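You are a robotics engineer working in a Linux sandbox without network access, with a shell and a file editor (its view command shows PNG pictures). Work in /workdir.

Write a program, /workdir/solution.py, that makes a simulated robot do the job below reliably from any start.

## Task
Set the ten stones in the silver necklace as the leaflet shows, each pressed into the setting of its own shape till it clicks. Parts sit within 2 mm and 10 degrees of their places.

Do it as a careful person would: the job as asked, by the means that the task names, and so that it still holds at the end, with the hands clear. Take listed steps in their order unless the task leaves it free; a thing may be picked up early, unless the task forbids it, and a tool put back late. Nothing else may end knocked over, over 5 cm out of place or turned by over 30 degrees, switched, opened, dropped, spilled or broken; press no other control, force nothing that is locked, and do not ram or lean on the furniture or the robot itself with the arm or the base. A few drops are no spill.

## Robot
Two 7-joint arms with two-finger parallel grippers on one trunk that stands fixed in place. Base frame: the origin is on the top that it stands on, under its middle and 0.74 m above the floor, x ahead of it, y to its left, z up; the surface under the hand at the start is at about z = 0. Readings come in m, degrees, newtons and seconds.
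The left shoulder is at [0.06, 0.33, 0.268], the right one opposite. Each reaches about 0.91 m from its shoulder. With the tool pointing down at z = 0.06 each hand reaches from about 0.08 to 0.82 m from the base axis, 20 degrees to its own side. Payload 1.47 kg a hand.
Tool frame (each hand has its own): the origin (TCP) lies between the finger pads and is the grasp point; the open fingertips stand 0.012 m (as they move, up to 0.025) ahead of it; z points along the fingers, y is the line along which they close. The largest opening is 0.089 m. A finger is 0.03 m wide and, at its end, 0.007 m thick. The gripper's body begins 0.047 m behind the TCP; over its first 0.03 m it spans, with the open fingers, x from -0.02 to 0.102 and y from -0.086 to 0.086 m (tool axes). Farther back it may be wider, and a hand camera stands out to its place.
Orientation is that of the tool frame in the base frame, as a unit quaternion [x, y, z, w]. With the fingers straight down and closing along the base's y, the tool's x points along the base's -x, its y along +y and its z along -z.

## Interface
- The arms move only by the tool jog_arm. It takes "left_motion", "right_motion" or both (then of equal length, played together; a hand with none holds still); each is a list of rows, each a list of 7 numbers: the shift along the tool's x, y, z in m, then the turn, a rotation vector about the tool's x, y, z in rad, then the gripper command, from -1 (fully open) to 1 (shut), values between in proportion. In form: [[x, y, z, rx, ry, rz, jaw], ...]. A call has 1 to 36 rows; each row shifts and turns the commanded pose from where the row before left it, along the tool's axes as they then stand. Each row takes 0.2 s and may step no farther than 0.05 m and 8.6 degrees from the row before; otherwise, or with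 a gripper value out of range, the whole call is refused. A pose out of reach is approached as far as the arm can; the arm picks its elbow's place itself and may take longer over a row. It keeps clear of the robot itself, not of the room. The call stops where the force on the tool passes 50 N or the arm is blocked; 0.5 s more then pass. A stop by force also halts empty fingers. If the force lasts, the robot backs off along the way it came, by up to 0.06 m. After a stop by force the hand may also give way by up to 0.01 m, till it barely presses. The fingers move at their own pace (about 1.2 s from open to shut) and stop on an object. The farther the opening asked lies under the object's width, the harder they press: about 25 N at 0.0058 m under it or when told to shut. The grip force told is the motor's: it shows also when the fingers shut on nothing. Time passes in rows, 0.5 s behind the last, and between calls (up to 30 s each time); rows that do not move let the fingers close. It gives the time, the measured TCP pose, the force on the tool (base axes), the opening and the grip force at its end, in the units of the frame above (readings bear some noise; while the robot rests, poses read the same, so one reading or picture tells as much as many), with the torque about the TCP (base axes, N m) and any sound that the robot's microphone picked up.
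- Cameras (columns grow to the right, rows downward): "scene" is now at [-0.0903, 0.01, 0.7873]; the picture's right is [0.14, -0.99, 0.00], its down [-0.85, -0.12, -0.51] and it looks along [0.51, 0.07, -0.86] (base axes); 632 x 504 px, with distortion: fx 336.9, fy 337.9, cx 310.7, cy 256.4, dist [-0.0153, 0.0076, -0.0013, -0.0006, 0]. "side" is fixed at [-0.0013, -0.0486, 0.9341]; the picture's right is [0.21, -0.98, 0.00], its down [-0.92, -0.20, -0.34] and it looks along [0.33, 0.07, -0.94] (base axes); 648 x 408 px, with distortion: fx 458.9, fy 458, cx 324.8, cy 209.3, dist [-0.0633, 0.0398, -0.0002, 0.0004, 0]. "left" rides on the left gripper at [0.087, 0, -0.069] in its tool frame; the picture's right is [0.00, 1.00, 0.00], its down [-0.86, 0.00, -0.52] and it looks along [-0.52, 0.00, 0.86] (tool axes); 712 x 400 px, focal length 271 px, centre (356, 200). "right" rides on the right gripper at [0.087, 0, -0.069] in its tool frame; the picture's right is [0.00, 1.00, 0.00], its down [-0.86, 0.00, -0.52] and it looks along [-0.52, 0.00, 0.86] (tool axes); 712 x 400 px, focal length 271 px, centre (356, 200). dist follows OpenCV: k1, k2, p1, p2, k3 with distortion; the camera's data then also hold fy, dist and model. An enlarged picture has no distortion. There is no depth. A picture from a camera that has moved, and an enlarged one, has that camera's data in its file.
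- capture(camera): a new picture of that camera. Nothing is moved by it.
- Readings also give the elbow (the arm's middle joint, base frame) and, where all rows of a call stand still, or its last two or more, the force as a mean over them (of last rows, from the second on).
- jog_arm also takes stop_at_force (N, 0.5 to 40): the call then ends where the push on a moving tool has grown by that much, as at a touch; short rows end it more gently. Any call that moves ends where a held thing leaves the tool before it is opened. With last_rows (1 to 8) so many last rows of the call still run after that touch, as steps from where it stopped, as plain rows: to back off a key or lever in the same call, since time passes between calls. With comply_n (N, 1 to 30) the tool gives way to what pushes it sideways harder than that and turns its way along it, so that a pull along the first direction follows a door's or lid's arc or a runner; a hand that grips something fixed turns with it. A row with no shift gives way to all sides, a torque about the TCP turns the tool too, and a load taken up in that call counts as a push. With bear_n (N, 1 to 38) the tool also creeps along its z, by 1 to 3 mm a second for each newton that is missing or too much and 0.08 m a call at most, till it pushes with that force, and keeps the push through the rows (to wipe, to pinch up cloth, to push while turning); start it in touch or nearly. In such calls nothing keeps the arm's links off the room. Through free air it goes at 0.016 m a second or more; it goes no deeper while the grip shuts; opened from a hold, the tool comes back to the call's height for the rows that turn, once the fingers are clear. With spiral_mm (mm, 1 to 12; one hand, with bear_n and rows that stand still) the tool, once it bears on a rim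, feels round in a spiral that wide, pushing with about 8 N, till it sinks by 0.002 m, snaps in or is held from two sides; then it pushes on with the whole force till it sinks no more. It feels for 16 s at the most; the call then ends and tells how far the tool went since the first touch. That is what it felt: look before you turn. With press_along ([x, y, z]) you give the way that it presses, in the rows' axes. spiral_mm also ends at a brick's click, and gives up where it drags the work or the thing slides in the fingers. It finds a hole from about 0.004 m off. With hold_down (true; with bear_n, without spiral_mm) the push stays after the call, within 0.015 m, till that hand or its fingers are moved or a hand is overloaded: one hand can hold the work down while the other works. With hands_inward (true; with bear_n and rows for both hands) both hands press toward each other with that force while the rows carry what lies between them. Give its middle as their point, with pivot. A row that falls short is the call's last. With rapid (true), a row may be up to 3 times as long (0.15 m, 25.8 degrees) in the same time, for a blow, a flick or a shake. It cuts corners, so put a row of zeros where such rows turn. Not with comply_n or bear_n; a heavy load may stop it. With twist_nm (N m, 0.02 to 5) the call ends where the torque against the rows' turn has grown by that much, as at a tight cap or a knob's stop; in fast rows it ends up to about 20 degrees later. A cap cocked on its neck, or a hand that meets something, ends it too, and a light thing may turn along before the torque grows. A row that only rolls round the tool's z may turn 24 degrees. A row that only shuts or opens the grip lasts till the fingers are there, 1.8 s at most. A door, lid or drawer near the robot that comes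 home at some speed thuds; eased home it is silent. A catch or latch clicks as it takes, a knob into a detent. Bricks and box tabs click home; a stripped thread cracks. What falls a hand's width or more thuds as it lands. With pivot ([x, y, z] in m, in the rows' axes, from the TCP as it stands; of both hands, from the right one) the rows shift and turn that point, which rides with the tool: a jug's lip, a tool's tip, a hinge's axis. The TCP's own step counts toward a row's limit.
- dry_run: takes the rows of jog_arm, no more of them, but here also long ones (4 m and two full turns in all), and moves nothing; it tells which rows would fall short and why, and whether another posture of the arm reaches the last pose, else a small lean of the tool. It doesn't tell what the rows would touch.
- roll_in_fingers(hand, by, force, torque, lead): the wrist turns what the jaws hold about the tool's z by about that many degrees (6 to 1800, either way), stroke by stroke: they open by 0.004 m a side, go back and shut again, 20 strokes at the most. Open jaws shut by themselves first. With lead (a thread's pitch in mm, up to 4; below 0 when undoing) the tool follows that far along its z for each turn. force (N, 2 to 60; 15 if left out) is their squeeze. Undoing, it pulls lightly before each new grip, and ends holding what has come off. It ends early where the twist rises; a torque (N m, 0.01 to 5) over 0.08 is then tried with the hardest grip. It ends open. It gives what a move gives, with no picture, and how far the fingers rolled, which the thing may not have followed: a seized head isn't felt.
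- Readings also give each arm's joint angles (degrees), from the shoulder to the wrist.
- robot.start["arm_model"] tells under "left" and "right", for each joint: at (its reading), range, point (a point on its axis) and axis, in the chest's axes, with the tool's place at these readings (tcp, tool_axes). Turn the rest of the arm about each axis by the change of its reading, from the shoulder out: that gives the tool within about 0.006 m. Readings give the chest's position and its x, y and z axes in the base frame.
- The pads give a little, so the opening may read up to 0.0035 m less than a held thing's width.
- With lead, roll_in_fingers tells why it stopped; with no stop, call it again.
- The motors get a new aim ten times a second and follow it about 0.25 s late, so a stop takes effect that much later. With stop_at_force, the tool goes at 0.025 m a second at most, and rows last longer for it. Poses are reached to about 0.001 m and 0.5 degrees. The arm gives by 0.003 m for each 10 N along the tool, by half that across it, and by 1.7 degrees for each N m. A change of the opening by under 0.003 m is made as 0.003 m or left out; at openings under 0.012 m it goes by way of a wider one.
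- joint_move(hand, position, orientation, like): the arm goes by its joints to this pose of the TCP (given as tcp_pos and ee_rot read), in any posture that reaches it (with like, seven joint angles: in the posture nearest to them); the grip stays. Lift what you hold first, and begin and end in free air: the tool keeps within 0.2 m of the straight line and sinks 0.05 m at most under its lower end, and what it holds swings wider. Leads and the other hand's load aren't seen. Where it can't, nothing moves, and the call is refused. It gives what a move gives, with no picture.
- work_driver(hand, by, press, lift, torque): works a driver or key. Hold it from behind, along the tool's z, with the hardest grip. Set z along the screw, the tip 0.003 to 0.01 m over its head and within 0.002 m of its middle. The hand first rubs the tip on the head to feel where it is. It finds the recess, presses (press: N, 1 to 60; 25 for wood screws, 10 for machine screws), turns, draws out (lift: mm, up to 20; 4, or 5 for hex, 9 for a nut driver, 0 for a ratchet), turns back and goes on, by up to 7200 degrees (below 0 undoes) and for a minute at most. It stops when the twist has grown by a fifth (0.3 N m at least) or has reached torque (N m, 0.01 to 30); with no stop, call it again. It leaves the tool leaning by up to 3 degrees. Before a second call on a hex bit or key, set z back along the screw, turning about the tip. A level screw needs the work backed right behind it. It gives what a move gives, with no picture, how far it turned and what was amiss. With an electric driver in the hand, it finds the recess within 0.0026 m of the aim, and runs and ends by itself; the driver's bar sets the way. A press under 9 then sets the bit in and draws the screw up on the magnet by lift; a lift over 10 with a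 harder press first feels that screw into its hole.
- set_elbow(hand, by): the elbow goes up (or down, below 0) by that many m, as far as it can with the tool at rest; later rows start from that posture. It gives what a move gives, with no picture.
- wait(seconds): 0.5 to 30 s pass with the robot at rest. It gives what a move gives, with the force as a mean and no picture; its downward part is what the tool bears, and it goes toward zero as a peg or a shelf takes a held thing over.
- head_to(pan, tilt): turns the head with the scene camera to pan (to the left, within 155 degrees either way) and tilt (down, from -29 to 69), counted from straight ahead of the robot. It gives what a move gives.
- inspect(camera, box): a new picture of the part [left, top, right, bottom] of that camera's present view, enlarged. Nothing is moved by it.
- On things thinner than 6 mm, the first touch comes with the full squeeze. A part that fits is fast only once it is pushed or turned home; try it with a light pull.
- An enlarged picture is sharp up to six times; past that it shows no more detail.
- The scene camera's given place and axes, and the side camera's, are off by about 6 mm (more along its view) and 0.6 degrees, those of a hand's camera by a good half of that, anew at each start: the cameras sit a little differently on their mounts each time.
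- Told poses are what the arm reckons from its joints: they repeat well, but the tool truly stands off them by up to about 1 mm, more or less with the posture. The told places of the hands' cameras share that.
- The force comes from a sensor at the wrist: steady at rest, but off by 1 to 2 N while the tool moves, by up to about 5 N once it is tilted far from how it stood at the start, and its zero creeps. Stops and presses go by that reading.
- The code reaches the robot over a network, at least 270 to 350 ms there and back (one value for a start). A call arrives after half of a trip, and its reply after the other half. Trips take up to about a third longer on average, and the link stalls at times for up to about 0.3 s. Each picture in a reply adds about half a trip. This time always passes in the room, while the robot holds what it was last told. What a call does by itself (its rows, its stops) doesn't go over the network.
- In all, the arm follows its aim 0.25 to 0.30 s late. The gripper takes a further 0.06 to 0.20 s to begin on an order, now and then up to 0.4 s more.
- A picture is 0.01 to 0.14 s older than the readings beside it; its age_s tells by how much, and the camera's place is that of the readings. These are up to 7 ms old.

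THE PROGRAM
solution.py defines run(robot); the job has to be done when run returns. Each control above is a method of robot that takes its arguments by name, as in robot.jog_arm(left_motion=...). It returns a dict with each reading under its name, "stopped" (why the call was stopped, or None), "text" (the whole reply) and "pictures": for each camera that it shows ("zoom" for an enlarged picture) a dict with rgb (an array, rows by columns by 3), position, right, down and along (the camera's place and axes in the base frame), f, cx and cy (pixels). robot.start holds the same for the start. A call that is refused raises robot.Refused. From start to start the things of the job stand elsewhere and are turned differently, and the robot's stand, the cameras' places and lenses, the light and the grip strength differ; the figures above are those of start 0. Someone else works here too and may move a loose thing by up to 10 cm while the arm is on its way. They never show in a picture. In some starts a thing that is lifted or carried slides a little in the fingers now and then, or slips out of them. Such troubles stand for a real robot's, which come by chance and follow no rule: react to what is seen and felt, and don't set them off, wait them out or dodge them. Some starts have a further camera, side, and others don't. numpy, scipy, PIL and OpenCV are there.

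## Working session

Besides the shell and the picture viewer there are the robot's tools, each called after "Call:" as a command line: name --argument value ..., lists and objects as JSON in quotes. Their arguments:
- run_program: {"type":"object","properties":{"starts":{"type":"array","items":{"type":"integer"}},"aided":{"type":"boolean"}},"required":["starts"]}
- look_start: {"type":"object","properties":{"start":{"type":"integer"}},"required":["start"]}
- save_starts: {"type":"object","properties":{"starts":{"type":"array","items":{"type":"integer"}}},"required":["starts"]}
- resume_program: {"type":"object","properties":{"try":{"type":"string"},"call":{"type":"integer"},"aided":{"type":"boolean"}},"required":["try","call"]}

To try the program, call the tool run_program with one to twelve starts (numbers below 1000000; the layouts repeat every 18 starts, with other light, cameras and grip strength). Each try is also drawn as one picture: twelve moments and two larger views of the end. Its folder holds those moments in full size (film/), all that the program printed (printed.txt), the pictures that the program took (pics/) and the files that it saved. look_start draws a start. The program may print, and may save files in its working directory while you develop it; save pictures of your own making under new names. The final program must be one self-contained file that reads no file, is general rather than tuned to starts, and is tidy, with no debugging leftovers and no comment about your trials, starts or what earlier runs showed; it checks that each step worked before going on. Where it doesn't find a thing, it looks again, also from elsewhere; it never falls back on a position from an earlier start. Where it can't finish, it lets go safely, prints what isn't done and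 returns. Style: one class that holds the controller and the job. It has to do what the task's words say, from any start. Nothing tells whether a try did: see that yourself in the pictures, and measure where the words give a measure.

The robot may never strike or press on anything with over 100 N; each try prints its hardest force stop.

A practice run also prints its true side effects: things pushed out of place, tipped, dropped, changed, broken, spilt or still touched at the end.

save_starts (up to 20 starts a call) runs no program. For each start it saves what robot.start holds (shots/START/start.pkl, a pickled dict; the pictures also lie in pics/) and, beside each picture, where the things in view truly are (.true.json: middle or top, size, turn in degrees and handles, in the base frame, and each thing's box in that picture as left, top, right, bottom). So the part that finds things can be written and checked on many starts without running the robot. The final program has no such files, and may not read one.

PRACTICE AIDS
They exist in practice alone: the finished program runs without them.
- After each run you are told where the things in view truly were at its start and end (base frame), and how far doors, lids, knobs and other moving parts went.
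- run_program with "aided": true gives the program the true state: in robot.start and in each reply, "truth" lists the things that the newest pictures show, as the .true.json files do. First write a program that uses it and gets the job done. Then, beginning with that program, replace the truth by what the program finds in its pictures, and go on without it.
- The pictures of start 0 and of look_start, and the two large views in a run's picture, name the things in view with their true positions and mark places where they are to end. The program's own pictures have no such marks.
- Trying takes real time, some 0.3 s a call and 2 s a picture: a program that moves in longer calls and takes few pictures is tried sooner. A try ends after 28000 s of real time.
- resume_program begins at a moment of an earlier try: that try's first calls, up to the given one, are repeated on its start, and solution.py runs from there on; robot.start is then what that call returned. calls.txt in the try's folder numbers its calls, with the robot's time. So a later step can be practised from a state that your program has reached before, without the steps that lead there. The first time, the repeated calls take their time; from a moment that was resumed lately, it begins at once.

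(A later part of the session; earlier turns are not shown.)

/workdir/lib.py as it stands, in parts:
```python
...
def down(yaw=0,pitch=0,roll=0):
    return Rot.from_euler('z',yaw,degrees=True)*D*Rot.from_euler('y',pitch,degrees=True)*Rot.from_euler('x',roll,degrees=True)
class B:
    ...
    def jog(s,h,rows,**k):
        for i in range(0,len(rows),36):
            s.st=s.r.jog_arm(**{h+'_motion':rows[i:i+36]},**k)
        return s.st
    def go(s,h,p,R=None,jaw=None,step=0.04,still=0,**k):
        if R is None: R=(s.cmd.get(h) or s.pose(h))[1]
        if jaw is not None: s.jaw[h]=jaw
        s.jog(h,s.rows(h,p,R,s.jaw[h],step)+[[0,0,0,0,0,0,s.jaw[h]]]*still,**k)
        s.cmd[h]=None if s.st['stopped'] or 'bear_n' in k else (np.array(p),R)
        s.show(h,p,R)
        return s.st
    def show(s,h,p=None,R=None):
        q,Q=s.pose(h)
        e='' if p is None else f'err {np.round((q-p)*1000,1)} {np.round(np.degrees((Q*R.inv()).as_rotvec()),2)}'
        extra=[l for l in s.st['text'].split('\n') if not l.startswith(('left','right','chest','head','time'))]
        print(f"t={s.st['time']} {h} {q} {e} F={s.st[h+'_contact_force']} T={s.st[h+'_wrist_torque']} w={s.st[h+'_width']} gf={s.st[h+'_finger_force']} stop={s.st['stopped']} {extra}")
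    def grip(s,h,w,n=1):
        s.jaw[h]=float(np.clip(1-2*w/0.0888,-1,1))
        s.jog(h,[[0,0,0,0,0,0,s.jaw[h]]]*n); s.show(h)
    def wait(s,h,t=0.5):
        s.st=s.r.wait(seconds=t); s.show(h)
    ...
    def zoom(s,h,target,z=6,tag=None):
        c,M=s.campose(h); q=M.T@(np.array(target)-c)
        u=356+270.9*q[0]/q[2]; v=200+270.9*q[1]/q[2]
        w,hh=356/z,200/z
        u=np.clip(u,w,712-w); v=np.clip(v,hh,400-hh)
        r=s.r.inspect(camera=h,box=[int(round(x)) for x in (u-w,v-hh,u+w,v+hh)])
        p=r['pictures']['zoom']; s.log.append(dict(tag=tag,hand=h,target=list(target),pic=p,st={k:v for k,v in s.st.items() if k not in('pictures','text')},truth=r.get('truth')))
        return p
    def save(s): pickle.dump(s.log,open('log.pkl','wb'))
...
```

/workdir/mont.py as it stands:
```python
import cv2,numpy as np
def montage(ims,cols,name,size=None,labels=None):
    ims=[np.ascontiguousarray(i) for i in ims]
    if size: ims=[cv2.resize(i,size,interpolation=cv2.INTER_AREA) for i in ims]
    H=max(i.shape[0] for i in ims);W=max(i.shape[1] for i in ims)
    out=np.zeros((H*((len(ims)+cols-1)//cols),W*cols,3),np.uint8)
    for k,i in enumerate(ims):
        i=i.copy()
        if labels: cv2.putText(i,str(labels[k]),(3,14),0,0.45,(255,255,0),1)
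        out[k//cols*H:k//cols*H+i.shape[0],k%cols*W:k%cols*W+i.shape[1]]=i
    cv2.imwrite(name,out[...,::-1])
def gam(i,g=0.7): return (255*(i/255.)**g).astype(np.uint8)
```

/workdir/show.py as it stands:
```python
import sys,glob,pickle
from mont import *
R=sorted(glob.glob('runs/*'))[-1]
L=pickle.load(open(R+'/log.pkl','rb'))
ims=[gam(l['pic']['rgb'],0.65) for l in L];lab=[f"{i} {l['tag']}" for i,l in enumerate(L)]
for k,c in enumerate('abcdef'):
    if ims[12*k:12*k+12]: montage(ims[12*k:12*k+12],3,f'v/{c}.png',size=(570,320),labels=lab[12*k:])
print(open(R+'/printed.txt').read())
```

View /workdir/v/a.png

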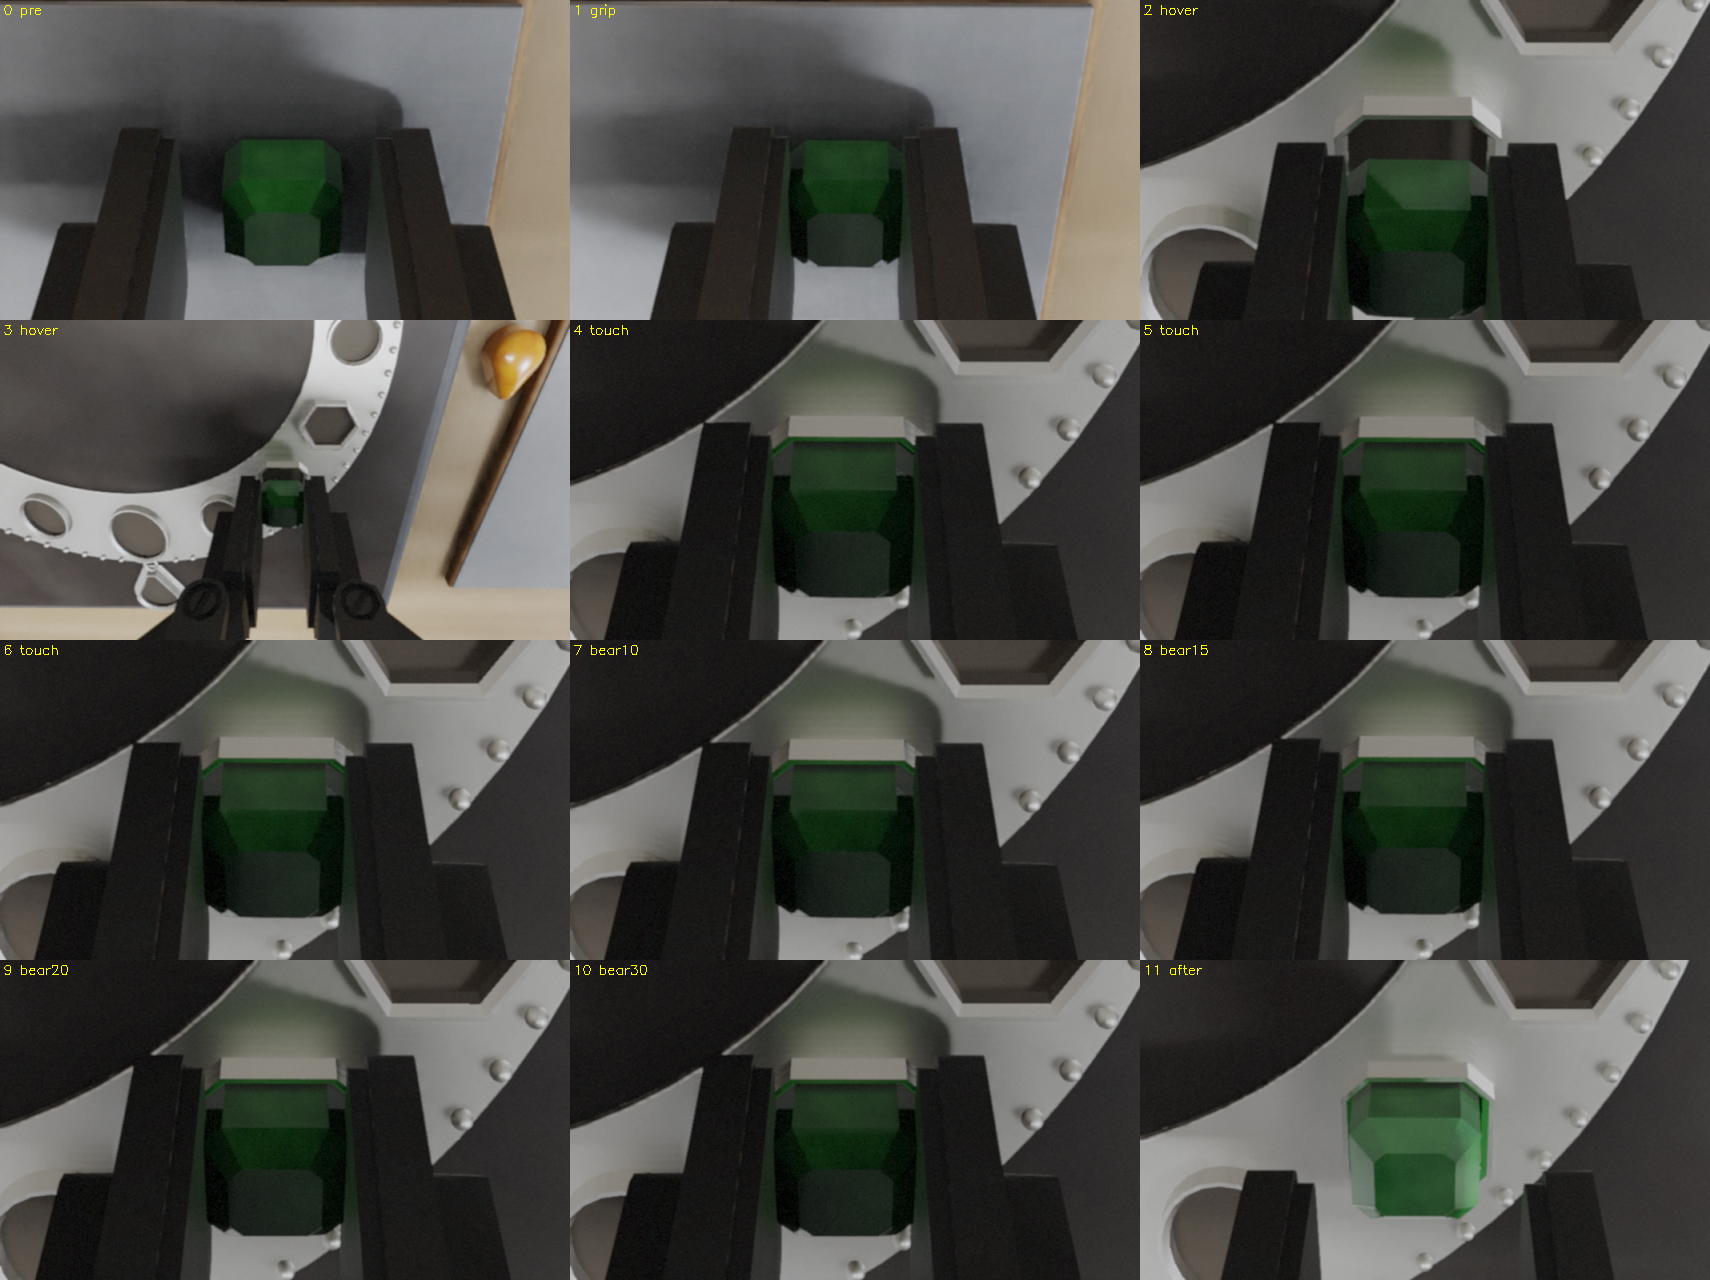

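```bash
cd /workdir && cat > solution.py <<'EOF'
import sys; sys.path.insert(0,'/workdir')
from lib import *
def run(robot):
    b=B(robot); h='right'
    b.st=robot.wait(seconds=0.5)
    N=np.array([0.36,0.02,0]); R=down(180)
    T=N+[-0.02314,-0.06477,0.025]
    b.grip(h,0.0)
    b.go(h,T+[0,0,0.04],R,still=2)
    b.go(h,T+[0,0,0.02],R,step=0.001,stop_at_force=3); b.wait(h)
    for f in (5,10,15,20,25,30,38):
        b.jog(h,[[0,0,0,0,0,0,1]]*6,bear_n=f); b.show(h); b.cmd[h]=None
        b.zoom(h,T,5,f'bear{f}'); print([t for t in b.log[-1]['truth'] if 'jade' in t['name']][-1])
    print(b.st['text'])
    b.wait(h)
    b.go(h,T+[0,0,0.07],R); b.grip(h,0.03)
    b.zoom(h,T,5,'after'); print([t for t in b.log[-1]['truth'] if 'jade' in t['name']])
    b.save()
EOF
```

```text
(no output)
```

Call:
resume_program --try "runs/008_start0" --call 48 --aided true

```text
start 0: the program ran to its end; ended at 106 s after 23 calls; force stops 0; side effects: none; picture: runs/009_start0/film.png
truly, at the start (base frame, m): large oval turquoise middle [0.246, 0.187, 0.015], turned -120.0 degrees; amber drop middle [0.381, -0.13, 0.006], turned 93.0 degrees; oval amethyst middle [0.341, -0.226, 0.014], turned -103.0 degrees; oval amethyst middle [0.233, 0.319, 0.006], turned 96.0 degrees; square jade middle [0.321, 0.169, 0.006], turned -42.0 degrees; square jade middle [0.386, -0.235, 0.014], turned -90.0 degrees; six-sided lapis middle [0.301, -0.235, 0.014], turned 82.0 degrees; six-sided lapis middle [0.323, 0.304, 0.014], turned 78.0 degrees; round carnelian middle [0.428, 0.266, 0.006], turned -73.0 degrees; round carnelian middle [0.431, -0.164, 0.007], turned -79.0 degrees; necklace leaflet middle [0.619, -0.001, 0.133], turned -91.0 degrees; grey stone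 pad middle [0.33, -0.205, 0.004], turned -90.0 degrees; silver necklace middle [0.36, 0.02, 0.013], turned -90.0 degrees; cream stone pad middle [0.33, 0.245, 0.004], turned -90.0 degrees
truly, at the end (base frame, m): large oval turquoise middle [0.246, 0.187, 0.015], turned -120.0 degrees; amber drop middle [0.381, -0.13, 0.006], turned 93.0 degrees; oval amethyst middle [0.341, -0.226, 0.014], turned -103.0 degrees; oval amethyst middle [0.233, 0.319, 0.006], turned 96.0 degrees; square jade middle [0.321, 0.169, 0.006], turned -42.0 degrees; square jade middle [0.337, -0.044, 0.027], turned -90.0 degrees; six-sided lapis middle [0.301, -0.235, 0.014], turned 82.0 degrees; six-sided lapis middle [0.323, 0.304, 0.014], turned 78.0 degrees; round carnelian middle [0.428, 0.266, 0.006], turned -73.0 degrees; round carnelian middle [0.431, -0.164, 0.007], turned -79.0 degrees; silver necklace middle [0.36, 0.02, 0.013], turned -90.0 degrees; grey stone pad middle [0.33, -0.205, 0.004], turned -90.0 degrees; necklace leaflet middle [0.619, -0.001, 0.133], turned -91.0 degrees; cream stone pad middle [0.33, 0.245, 0.004], turned -90.0 degrees
9.0 stop=None ['heard: snap']
{'name': 'square jade', 'centre': [0.337, -0.044, 0.027], 'size': [0.016, 0.016, 0.011], 'yaw': -90.0, 'tilt': 0, 'foot_top_z': [0.022, 0.033]}
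t=95.4 right [ 0.3378 -0.0432  0.0577]  F=[-5.8, -6.1, 23.6] T=[-0.16, 0.2, 0.08] w=0.0 gf=19.0 stop=None []
{'name': 'square jade', 'centre': [0.337, -0.044, 0.027], 'size': [0.016, 0.016, 0.011], 'yaw': -90.0, 'tilt': 0, 'foot_top_z': [0.022, 0.033]}
t=98.2 right [ 0.3379 -0.0429  0.0576]  F=[-8.2, -6.0, 28.1] T=[-0.18, 0.19, 0.02] w=0.0 gf=19.1 stop=None []
{'name': 'square jade', 'centre': [0.337, -0.044, 0.027], 'size': [0.016, 0.016, 0.011], 'yaw': -90.0, 'tilt': 0, 'foot_top_z': [0.022, 0.033]}
t=100.9 right [ 0.3379 -0.0425  0.0575]  F=[-11.0, -9.1, 36.8] T=[-0.26, 0.25, 0.04] w=0.0 gf=18.9 stop=None []
{'name': 'square jade', 'centre': [0.337, -0.044, 0.027], 'size': [0.016, 0.016, 0.011], 'yaw': -90.0, 'tilt': 0, 'foot_top_z': [0.022, 0.033]}
time: 100.9
left_tcp_pos: [0.3301, 0.3999, 0.3006]
left_ee_rot: [1.0, -0.002, 0.002, 0.002]
left_contact_force: [0.2, -0.4, -0.2]
left_mean force: [0.17, -0.31, -0.12]
left_wrist_torque: [0.08, 0.02, 0.0]
left_width: 0.0888
left_finger_force: 0.1
left_joint angles: [-14.5, -40.0, -0.1, 139.4, 0.2, 80.5, -14.8]
left_elbow: [-0.083, 0.2929, 0.5262]
right_tcp_pos: [0.3379, -0.0425, 0.0575]
right_ee_rot: [1.0, 0.004, 0.001, 0.003]
right_contact_force: [-11.0, -9.1, 36.8]
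right_mean force: [-11.09, -9.11, 37.23]
right_wrist_torque: [-0.26, 0.25, 0.04]
right_width: 0.0
right_finger_force: 18.9
right_joint angles: [50.2, 5.2, -4.0, 143.1, 0.1, 31.8, 45.6]
right_elbow: [0.1131, -0.2721, 0.555]
right joints allow a turn about the tool's z of: [130.0, -230.0]
chest position: [-0.0001, -0.0, 0.268]
chest axes: [[1.0, 0.0, 0.0004], [0.0, 1.0, -0.0001], [-0.0004, 0.0001, 1.0]]
head pan, tilt: [8.2, 59.3]
t=102.9 right [ 0.3378 -0.0421  0.0576]  F=[-10.5, -8.4, 36.3] T=[-0.28, 0.28, 0.0] w=0.0 gf=19.2 stop=None []
t=104.0 right [ 0.3366 -0.047   0.0781] err [ -0.3  -2.2 -16.9] [ 0.23  0.23 -0.34] F=[0.1, 0.1, 0.1] T=[-0.03, 0.01, 0.0] w=0.0 gf=20.2 stop=None []
t=105.7 right [ 0.3357 -0.0471  0.0781]  F=[0.1, -0.2, 0.3] T=[0.02, 0.01, -0.01] w=0.03 gf=0.0 stop=None []
[{'name': 'square jade', 'centre': [0.321, 0.169, 0.006], 'size': [0.016, 0.016, 0.011], 'yaw': -42.0, 'tilt': 0, 'foot_top_z': [0.0, 0.011]}, {'name': 'square jade', 'centre': [0.337, -0.044, 0.027], 'size': [0.016, 0.016, 0.011], 'yaw': -90.0, 'tilt': 0, 'foot_top_z': [0.022, 0.033]}]
```

```bash
cd /workdir && python3 show.py | cut -c1-330
```

```text
t=77.0 right [ 0.3358 -0.0451  0.0718]  F=[0.0, -0.1, 0.2] T=[0.02, 0.0, -0.01] w=0.0 gf=19.9 stop=None []
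t=78.5 right [ 0.3373 -0.0444  0.0651] err [0.4 0.4 0.1] [-0.46 -0.11  0.34] F=[-0.1, 0.1, 0.3] T=[-0.02, -0.02, -0.01] w=0.0 gf=20.0 stop=None []
t=81.1 right [ 0.3374 -0.0442  0.0592] err [ 0.5  0.6 14.2] [-0.46 -0.11  0.34] F=[0.1, -0.2, 0.9] T=[0.01, 0.02, 0.0] w=0.0 gf=19.0 stop=stopped in row 9 (right hand): the force on the tool changed by as much as was asked; the commanded pose now lies on the row's line, as far along as the tool got ["stopped in row 9 (right hand
t=82.5 right [ 0.3374 -0.0442  0.0592]  F=[0.2, -0.1, 0.8] T=[0.0, 0.03, -0.01] w=0.0 gf=19.8 stop=None []
t=84.6 right [ 0.3375 -0.044   0.059 ]  F=[0.5, -1.3, 4.6] T=[-0.05, 0.02, 0.0] w=0.0 gf=18.4 stop=None []
{'name': 'square jade', 'centre': [0.337, -0.044, 0.028], 'size': [0.016, 0.016, 0.011], 'yaw': -90.0, 'tilt': 1, 'foot_top_z': [0.023, 0.034]}
t=87.3 right [ 0.3375 -0.0439  0.0589]  F=[-1.0, -3.1, 9.4] T=[-0.09, 0.07, 0.01] w=0.0 gf=19.2 stop=None []
{'name': 'square jade', 'centre': [0.337, -0.044, 0.028], 'size': [0.016, 0.016, 0.011], 'yaw': -90.0, 'tilt': 1, 'foot_top_z': [0.023, 0.034]}
t=90.0 right [ 0.3376 -0.0438  0.0588]  F=[-2.6, -4.6, 14.2] T=[-0.15, 0.11, 0.0] w=0.0 gf=19.0 stop=None []
{'name': 'square jade', 'centre': [0.337, -0.044, 0.028], 'size': [0.016, 0.016, 0.011], 'yaw': -90.0, 'tilt': 1, 'foot_top_z': [0.022, 0.034]}
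t=92.7 right [ 0.3376 -0.0439  0.0577]  F=[-4.6, -6.8, 20.0] T=[-0.15, 0.11, 0.09] w=0.0 gf=19.0 stop=None ['heard: snap']
{'name': 'square jade', 'centre': [0.337, -0.044, 0.027], 'size': [0.016, 0.016, 0.011], 'yaw': -90.0, 'tilt': 0, 'foot_top_z': [0.022, 0.033]}
t=95.4 right [ 0.3378 -0.0432  0.0577]  F=[-5.8, -6.1, 23.6] T=[-0.16, 0.2, 0.08] w=0.0 gf=19.0 stop=None []
{'name': 'square jade', 'centre': [0.337, -0.044, 0.027], 'size': [0.016, 0.016, 0.011], 'yaw': -90.0, 'tilt': 0, 'foot_top_z': [0.022, 0.033]}
t=98.2 right [ 0.3379 -0.0429  0.0576]  F=[-8.2, -6.0, 28.1] T=[-0.18, 0.19, 0.02] w=0.0 gf=19.1 stop=None []
{'name': 'square jade', 'centre': [0.337, -0.044, 0.027], 'size': [0.016, 0.016, 0.011], 'yaw': -90.0, 'tilt': 0, 'foot_top_z': [0.022, 0.033]}
t=100.9 right [ 0.3379 -0.0425  0.0575]  F=[-11.0, -9.1, 36.8] T=[-0.26, 0.25, 0.04] w=0.0 gf=18.9 stop=None []
{'name': 'square jade', 'centre': [0.337, -0.044, 0.027], 'size': [0.016, 0.016, 0.011], 'yaw': -90.0, 'tilt': 0, 'foot_top_z': [0.022, 0.033]}
time: 100.9
left_tcp_pos: [0.3301, 0.3999, 0.3006]
left_ee_rot: [1.0, -0.002, 0.002, 0.002]
left_contact_force: [0.2, -0.4, -0.2]
left_mean force: [0.17, -0.31, -0.12]
left_wrist_torque: [0.08, 0.02, 0.0]
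left_width: 0.0888
left_finger_force: 0.1
left_joint angles: [-14.5, -40.0, -0.1, 139.4, 0.2, 80.5, -14.8]
left_elbow: [-0.083, 0.2929, 0.5262]
right_tcp_pos: [0.3379, -0.0425, 0.0575]
right_ee_rot: [1.0, 0.004, 0.001, 0.003]
right_contact_force: [-11.0, -9.1, 36.8]
right_mean force: [-11.09, -9.11, 37.23]
right_wrist_torque: [-0.26, 0.25, 0.04]
right_width: 0.0
right_finger_force: 18.9
right_joint angles: [50.2, 5.2, -4.0, 143.1, 0.1, 31.8, 45.6]
right_elbow: [0.1131, -0.2721, 0.555]
right joints allow a turn about the tool's z of: [130.0, -230.0]
chest position: [-0.0001, -0.0, 0.268]
chest axes: [[1.0, 0.0, 0.0004], [0.0, 1.0, -0.0001], [-0.0004, 0.0001, 1.0]]
head pan, tilt: [8.2, 59.3]
t=102.9 right [ 0.3378 -0.0421  0.0576]  F=[-10.5, -8.4, 36.3] T=[-0.28, 0.28, 0.0] w=0.0 gf=19.2 stop=None []
t=104.0 right [ 0.3366 -0.047   0.0781] err [ -0.3  -2.2 -16.9] [ 0.23  0.23 -0.34] F=[0.1, 0.1, 0.1] T=[-0.03, 0.01, 0.0] w=0.0 gf=20.2 stop=None []
t=105.7 right [ 0.3357 -0.0471  0.0781]  F=[0.1, -0.2, 0.3] T=[0.02, 0.01, -0.01] w=0.03 gf=0.0 stop=None []
[{'name': 'square jade', 'centre': [0.321, 0.169, 0.006], 'size': [0.016, 0.016, 0.011], 'yaw': -42.0, 'tilt': 0, 'foot_top_z': [0.0, 0.011]}, {'name': 'square jade', 'centre': [0.337, -0.044, 0.027], 'size': [0.016, 0.016, 0.011], 'yaw': -90.0, 'tilt': 0, 'foot_top_z': [0.022, 0.033]}]
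```

```bash
cd /workdir && python3 - <<'EOF'
import pickle,numpy as np,json
np.set_printoptions(precision=1,suppress=True)
L=pickle.load(open('runs/006_start17/log.pkl','rb'))
def bp(p,u,v,ax,val):
    d=p['along']+p['right']*(u-p['cx'])/p['f']+p['down']*(v-p['cy'])/p['f']
    return p['position']+d*(val-p['position'][ax])/d[ax]
tcp=np.array([0.36,-0.02,0.2])
p=L[3]['pic']
for n,(u,v),y in [('tipL',(1050-712,736-400),0.012),('tipR',(1093-712,736-400),0.012),('box low out',(1175-712,581-400),0.02),('box top out',(1180-712,505-400),0.02),('box low in',(1133-712,581-400),0.02),('cam low',(907-712,605-400),0.02),('cam out',(878-712,572-400),0.02),('cam in',(948-712,573-400),-0.02),('body low R',(1112-712,652-400),0.04),('body top R',(1150-712,432-400),0.02),('body top L',(1001-712,432-400),0.02)]:
    print(n,(bp(p,u,v,1,-0.02+y)-tcp)*1000)
p=L[2]['pic']
for n,(u,v) in [('tip mid',(366,752)),('edge L',(304,740)),('corner L',(314,752)),('edge R',(428,740)),('rib L',(335,720)),('rib R',(397,720)),('plate top',(432,612))]:
    print(n,(bp(p,u,v-400,1,-0.02+0.015)-tcp)*1000)
p=L[5]['pic']
for n,(u,v),y in [('tip outL',(1020,1150),0.015),('tip inL',(1038,1150),0.015),('pad in L',(1046,1145),0.015),('pad in R',(1108,1145),0.015),('tip outR',(1134,1150),0.015),('rib L',(994,1104),0.0075),('rib R',(1161,1104),0.0075),('knuckle',(976,995),0.015),('link',(824,893),0.0075),('link R',(1335,893),0.0075)]:
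    print(n,(bp(p,u-712,v-800,1,-0.02+y)-tcp)*1000)
# leaflet from start 0 scene zoom
p={k:np.array(v) for k,v in json.load(open('runs/003_start0/pics/004_zoom.json')).items()}
for n,(u,v),z in [('BL',(30,430),0),('BR',(545,495),0),('TL',(39,27),0.265)]:
    print(n,bp(p,u,v,2,z)*1000)
EOF
```

```text
tipL [ 12.5  12.  -23.9]
tipR [-17.3  12.  -23.8]
box low out [-57.   20.   85.2]
box top out [-54.2  20.  122.1]
box low in [-34.4  20.   85.1]
cam low [89.6 20.  71.5]
cam out [101.3  20.   89.4]
cam in [ 75.8 -20.   79.1]
body low R [-23.2  40.   52.6]
body top R [-36.3  20.  151.9]
body top L [ 31.   20.  151.7]
tip mid [ -2.1  15.  -22.6]
edge L [ 13.8  15.  -18.8]
corner L [ 11.3  15.  -22.6]
edge R [-17.8  15.  -18.7]
rib L [  5.8  15.  -12.6]
rib R [ -9.8  15.  -12.5]
plate top [-17.4  15.   18.6]
tip outL [ 12.8  15.  -22. ]
tip inL [  8.2  15.  -21.9]
pad in L [  6.1  15.  -20.4]
pad in R [ -9.7  15.  -20.3]
tip outR [-16.4  15.  -21.9]
rib L [ 19.6   7.5 -12.8]
rib R [-23.4   7.5 -12.7]
knuckle [22.2 15.  23. ]
link [56.8  7.5 45.5]
link R [-60.7   7.5  45.8]
BL [533.8 220.3   0. ]
BR [ 527.1 -202.5    0. ]
TL [680.9 216.6 265. ]
```

```bash
cd /workdir; ls; echo; cat kin.py; echo ------; cat lib.py; echo ------; cat solution.py
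```

```text
__pycache__
fitneck.py
kin.py
lib.py
mont.py
ortho.py
pics
runs
shots
show.py
solution.py
start0
v

import numpy as np
from scipy.spatial.transform import Rotation as Rot
class Arm:
    def __init__(s,start,hand):
        m=start['arm_model'][hand]; A=np.array(start['chest axes']).T; c=np.array(start['chest position'])
        s.q0=np.radians(m['at']); s.lim=np.radians(m['range'])
        s.pt=np.array(m['point'])@A.T+c; ax=np.array(m['axis'])@A.T; s.ax=ax/np.linalg.norm(ax,axis=1)[:,None]
        s.tcp=A@m['tcp']+c; s.R=Rot.from_matrix(A@np.array(m['tool_axes']).T).as_matrix()
        s.K=np.array([np.cross(np.eye(3),a) for a in s.ax]); s.K2=s.K@s.K
    def fk(s,q):
        q=np.atleast_2d(q); n=len(q); d=q-s.q0
        R=np.tile(np.eye(3),(n,1,1)); t=np.zeros((n,3)); P=np.zeros((n,7,3)); A=np.zeros((n,7,3))
        for i in range(7):
            P[:,i]=R@s.pt[i]+t; A[:,i]=R@s.ax[i]
            R=R@(np.eye(3)+np.sin(d[:,i])[:,None,None]*s.K[i]+(1-np.cos(d[:,i]))[:,None,None]*s.K2[i])
            t=P[:,i]-R@s.pt[i]
        return R@s.tcp+t,R@s.R,P,A
    def ik(s,p,R,seeds,it=30,margin=0.1):
        q=np.array(seeds,float)
        for k in range(it):
            t,T,P,A=s.fk(q)
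            e=np.hstack([p-t,0.3*Rot.from_matrix(R@T.transpose(0,2,1)).as_rotvec()])
            J=np.concatenate([np.cross(A,t[:,None]-P),0.3*A],2).transpose(0,2,1)
            dq=(J.transpose(0,2,1)@np.linalg.solve(J@J.transpose(0,2,1)+1e-4*np.eye(6),e[...,None]))[...,0]
            dq/=np.maximum(1,np.abs(dq).max(1)/0.5)[:,None]
            q=np.clip(q+dq,s.lim[:,0]+margin,s.lim[:,1]-margin)
        return q[np.linalg.norm(e,axis=1)<3e-4]
------
import numpy as np, json, pickle
from scipy.spatial.transform import Rotation as Rot
D=Rot.from_quat([0,1,0,0])
CAMP=np.array([0.087,0,-0.069])
a=np.radians(31.08)
CAMR=np.array([[0,1,0],[-np.cos(a),0,-np.sin(a)],[-np.sin(a),0,np.cos(a)]]).T  # columns right, down, along in tool
def down(yaw=0,pitch=0,roll=0):
    return Rot.from_euler('z',yaw,degrees=True)*D*Rot.from_euler('y',pitch,degrees=True)*Rot.from_euler('x',roll,degrees=True)
class B:
    def __init__(s,robot):
        s.r=robot; s.st=robot.start; s.jaw={'left':-1,'right':-1}; s.log=[]; s.cmd={}
    def pose(s,h): return np.array(s.st[h+'_tcp_pos']),Rot.from_quat(s.st[h+'_ee_rot'])
    def rows(s,h,p,R,jaw,step=0.04,p0=None,R0=None):
        if p0 is None: p0,R0=s.cmd.get(h) or s.pose(h)
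        rv=(R0.inv()*R).as_rotvec()
        n=int(max(np.ceil(np.linalg.norm(np.array(p)-p0)/step),np.ceil(np.degrees(np.linalg.norm(rv))/8),1))
        rows=[];Rc=R0
        for i in range(n):
            d=Rc.inv().apply((np.array(p)-p0)/n)
            rows.append([float(x) for x in [*d,*(rv/n),jaw]]); Rc=Rc*Rot.from_rotvec(rv/n)
        return rows
    def jog(s,h,rows,**k):
        for i in range(0,len(rows),36):
            s.st=s.r.jog_arm(**{h+'_motion':rows[i:i+36]},**k)
        return s.st
    def go(s,h,p,R=None,jaw=None,step=0.04,still=0,**k):
        if R is None: R=(s.cmd.get(h) or s.pose(h))[1]
        if jaw is not None: s.jaw[h]=jaw
        s.jog(h,s.rows(h,p,R,s.jaw[h],step)+[[0,0,0,0,0,0,s.jaw[h]]]*still,**k)
        s.cmd[h]=None if s.st['stopped'] or 'bear_n' in k else (np.array(p),R)
        s.show(h,p,R)
        return s.st
    def show(s,h,p=None,R=None):
        q,Q=s.pose(h)
        e='' if p is None else f'err {np.round((q-p)*1000,1)} {np.round(np.degrees((Q*R.inv()).as_rotvec()),2)}'
        extra=[l for l in s.st['text'].split('\n') if not l.startswith(('left','right','chest','head','time'))]
        print(f"t={s.st['time']} {h} {q} {e} F={s.st[h+'_contact_force']} T={s.st[h+'_wrist_torque']} w={s.st[h+'_width']} gf={s.st[h+'_finger_force']} stop={s.st['stopped']} {extra}")
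    def grip(s,h,w,n=1):
        s.jaw[h]=float(np.clip(1-2*w/0.0888,-1,1))
        s.jog(h,[[0,0,0,0,0,0,s.jaw[h]]]*n); s.show(h)
    def wait(s,h,t=0.5):
        s.st=s.r.wait(seconds=t); s.show(h)
    def campose(s,h):
        p,R=s.pose(h); return p+R.apply(CAMP), R.as_matrix()@CAMR
    def aim(s,h,target,R,dist,**k):
        al=R.apply(CAMR[:,2]); c=np.array(target)-dist*al
        return s.go(h,c-R.apply(CAMP),R,**k)
    def zoom(s,h,target,z=6,tag=None):
        c,M=s.campose(h); q=M.T@(np.array(target)-c)
        u=356+270.9*q[0]/q[2]; v=200+270.9*q[1]/q[2]
        w,hh=356/z,200/z
        u=np.clip(u,w,712-w); v=np.clip(v,hh,400-hh)
        r=s.r.inspect(camera=h,box=[int(round(x)) for x in (u-w,v-hh,u+w,v+hh)])
        p=r['pictures']['zoom']; s.log.append(dict(tag=tag,hand=h,target=list(target),pic=p,st={k:v for k,v in s.st.items() if k not in('pictures','text')},truth=r.get('truth')))
        return p
    def save(s): pickle.dump(s.log,open('log.pkl','wb'))
from kin import Arm
def best_q(b,h,p,R,wall=0.6):
    a=Arm(b.r.start,h); q0=np.radians(b.st[h+'_joint angles'])
    rng=np.random.default_rng(0)
    seeds=np.radians([0,0,0,100,0,90,0])+rng.normal(size=(80,7))*np.radians([60,25,50,20,40,30,90])
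    Q=a.ik(np.array(p),R.as_matrix(),np.vstack([q0,seeds]))
    if not len(Q): return None
    t,T,P,A=a.fk(Q)
    mid=a.lim.mean(1); half=(a.lim[:,1]-a.lim[:,0])/2
    c=(((Q-mid)/half)**4).sum(1)-3*P[:,3,2]+100*np.maximum(0,P[:,3,1]-(wall-0.13))+0.02*((Q-q0)**2).sum(1)
    return Q[np.argmin(c)]
def jm(b,h,p,R,q=None):
    if q is None: q=best_q(b,h,p,R)
    print('want',np.round(np.degrees(q),1))
    try:
        b.st=b.r.joint_move(hand=h,position=[float(x) for x in p],orientation=[float(x) for x in R.as_quat()],like=[float(x) for x in np.degrees(q)])
    except b.r.Refused as e:
        print('REFUSED',e); return False
    b.cmd[h]=(np.array(p),R); b.show(h,p,R); return True
def frame(z,x):
    z=np.array(z,float);z/=np.linalg.norm(z);x=np.array(x,float);x-=z*(x@z);x/=np.linalg.norm(x)
    return Rot.from_matrix(np.array([x,np.cross(z,x),z]).T)

NECK={'turq':[(-54.05,0)],'amber':[(-100.49,0)],'ameth':[(-43.17,38.17),(-43.17,-38.17)],'jade':[(-23.14,64.77),(-23.14,-64.77)],'lapis':[(4.15,81.38),(4.15,-81.38)],'carn':[(35.3,87.2),(35.3,-87.2)]}
def tr(b,name,near):
    r=b.r.capture(camera='scene')
    t=min((t for t in r['truth'] if name in t['name']),key=lambda t:np.linalg.norm(np.array(t['centre'][:2])-near[:2])); print('   TRUTH',t); return t
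------
import sys; sys.path.insert(0,'/workdir')
from lib import *
def run(robot):
    b=B(robot); h='right'
    b.st=robot.wait(seconds=0.5)
    N=np.array([0.36,0.02,0]); R=down(180)
    T=N+[-0.02314,-0.06477,0.025]
    b.grip(h,0.0)
    b.go(h,T+[0,0,0.04],R,still=2)
    b.go(h,T+[0,0,0.02],R,step=0.001,stop_at_force=3); b.wait(h)
    for f in (5,10,15,20,25,30,38):
        b.jog(h,[[0,0,0,0,0,0,1]]*6,bear_n=f); b.show(h); b.cmd[h]=None
        b.zoom(h,T,5,f'bear{f}'); print([t for t in b.log[-1]['truth'] if 'jade' in t['name']][-1])
    print(b.st['text'])
    b.wait(h)
    b.go(h,T+[0,0,0.07],R); b.grip(h,0.03)
    b.zoom(h,T,5,'after'); print([t for t in b.log[-1]['truth'] if 'jade' in t['name']])
    b.save()
```

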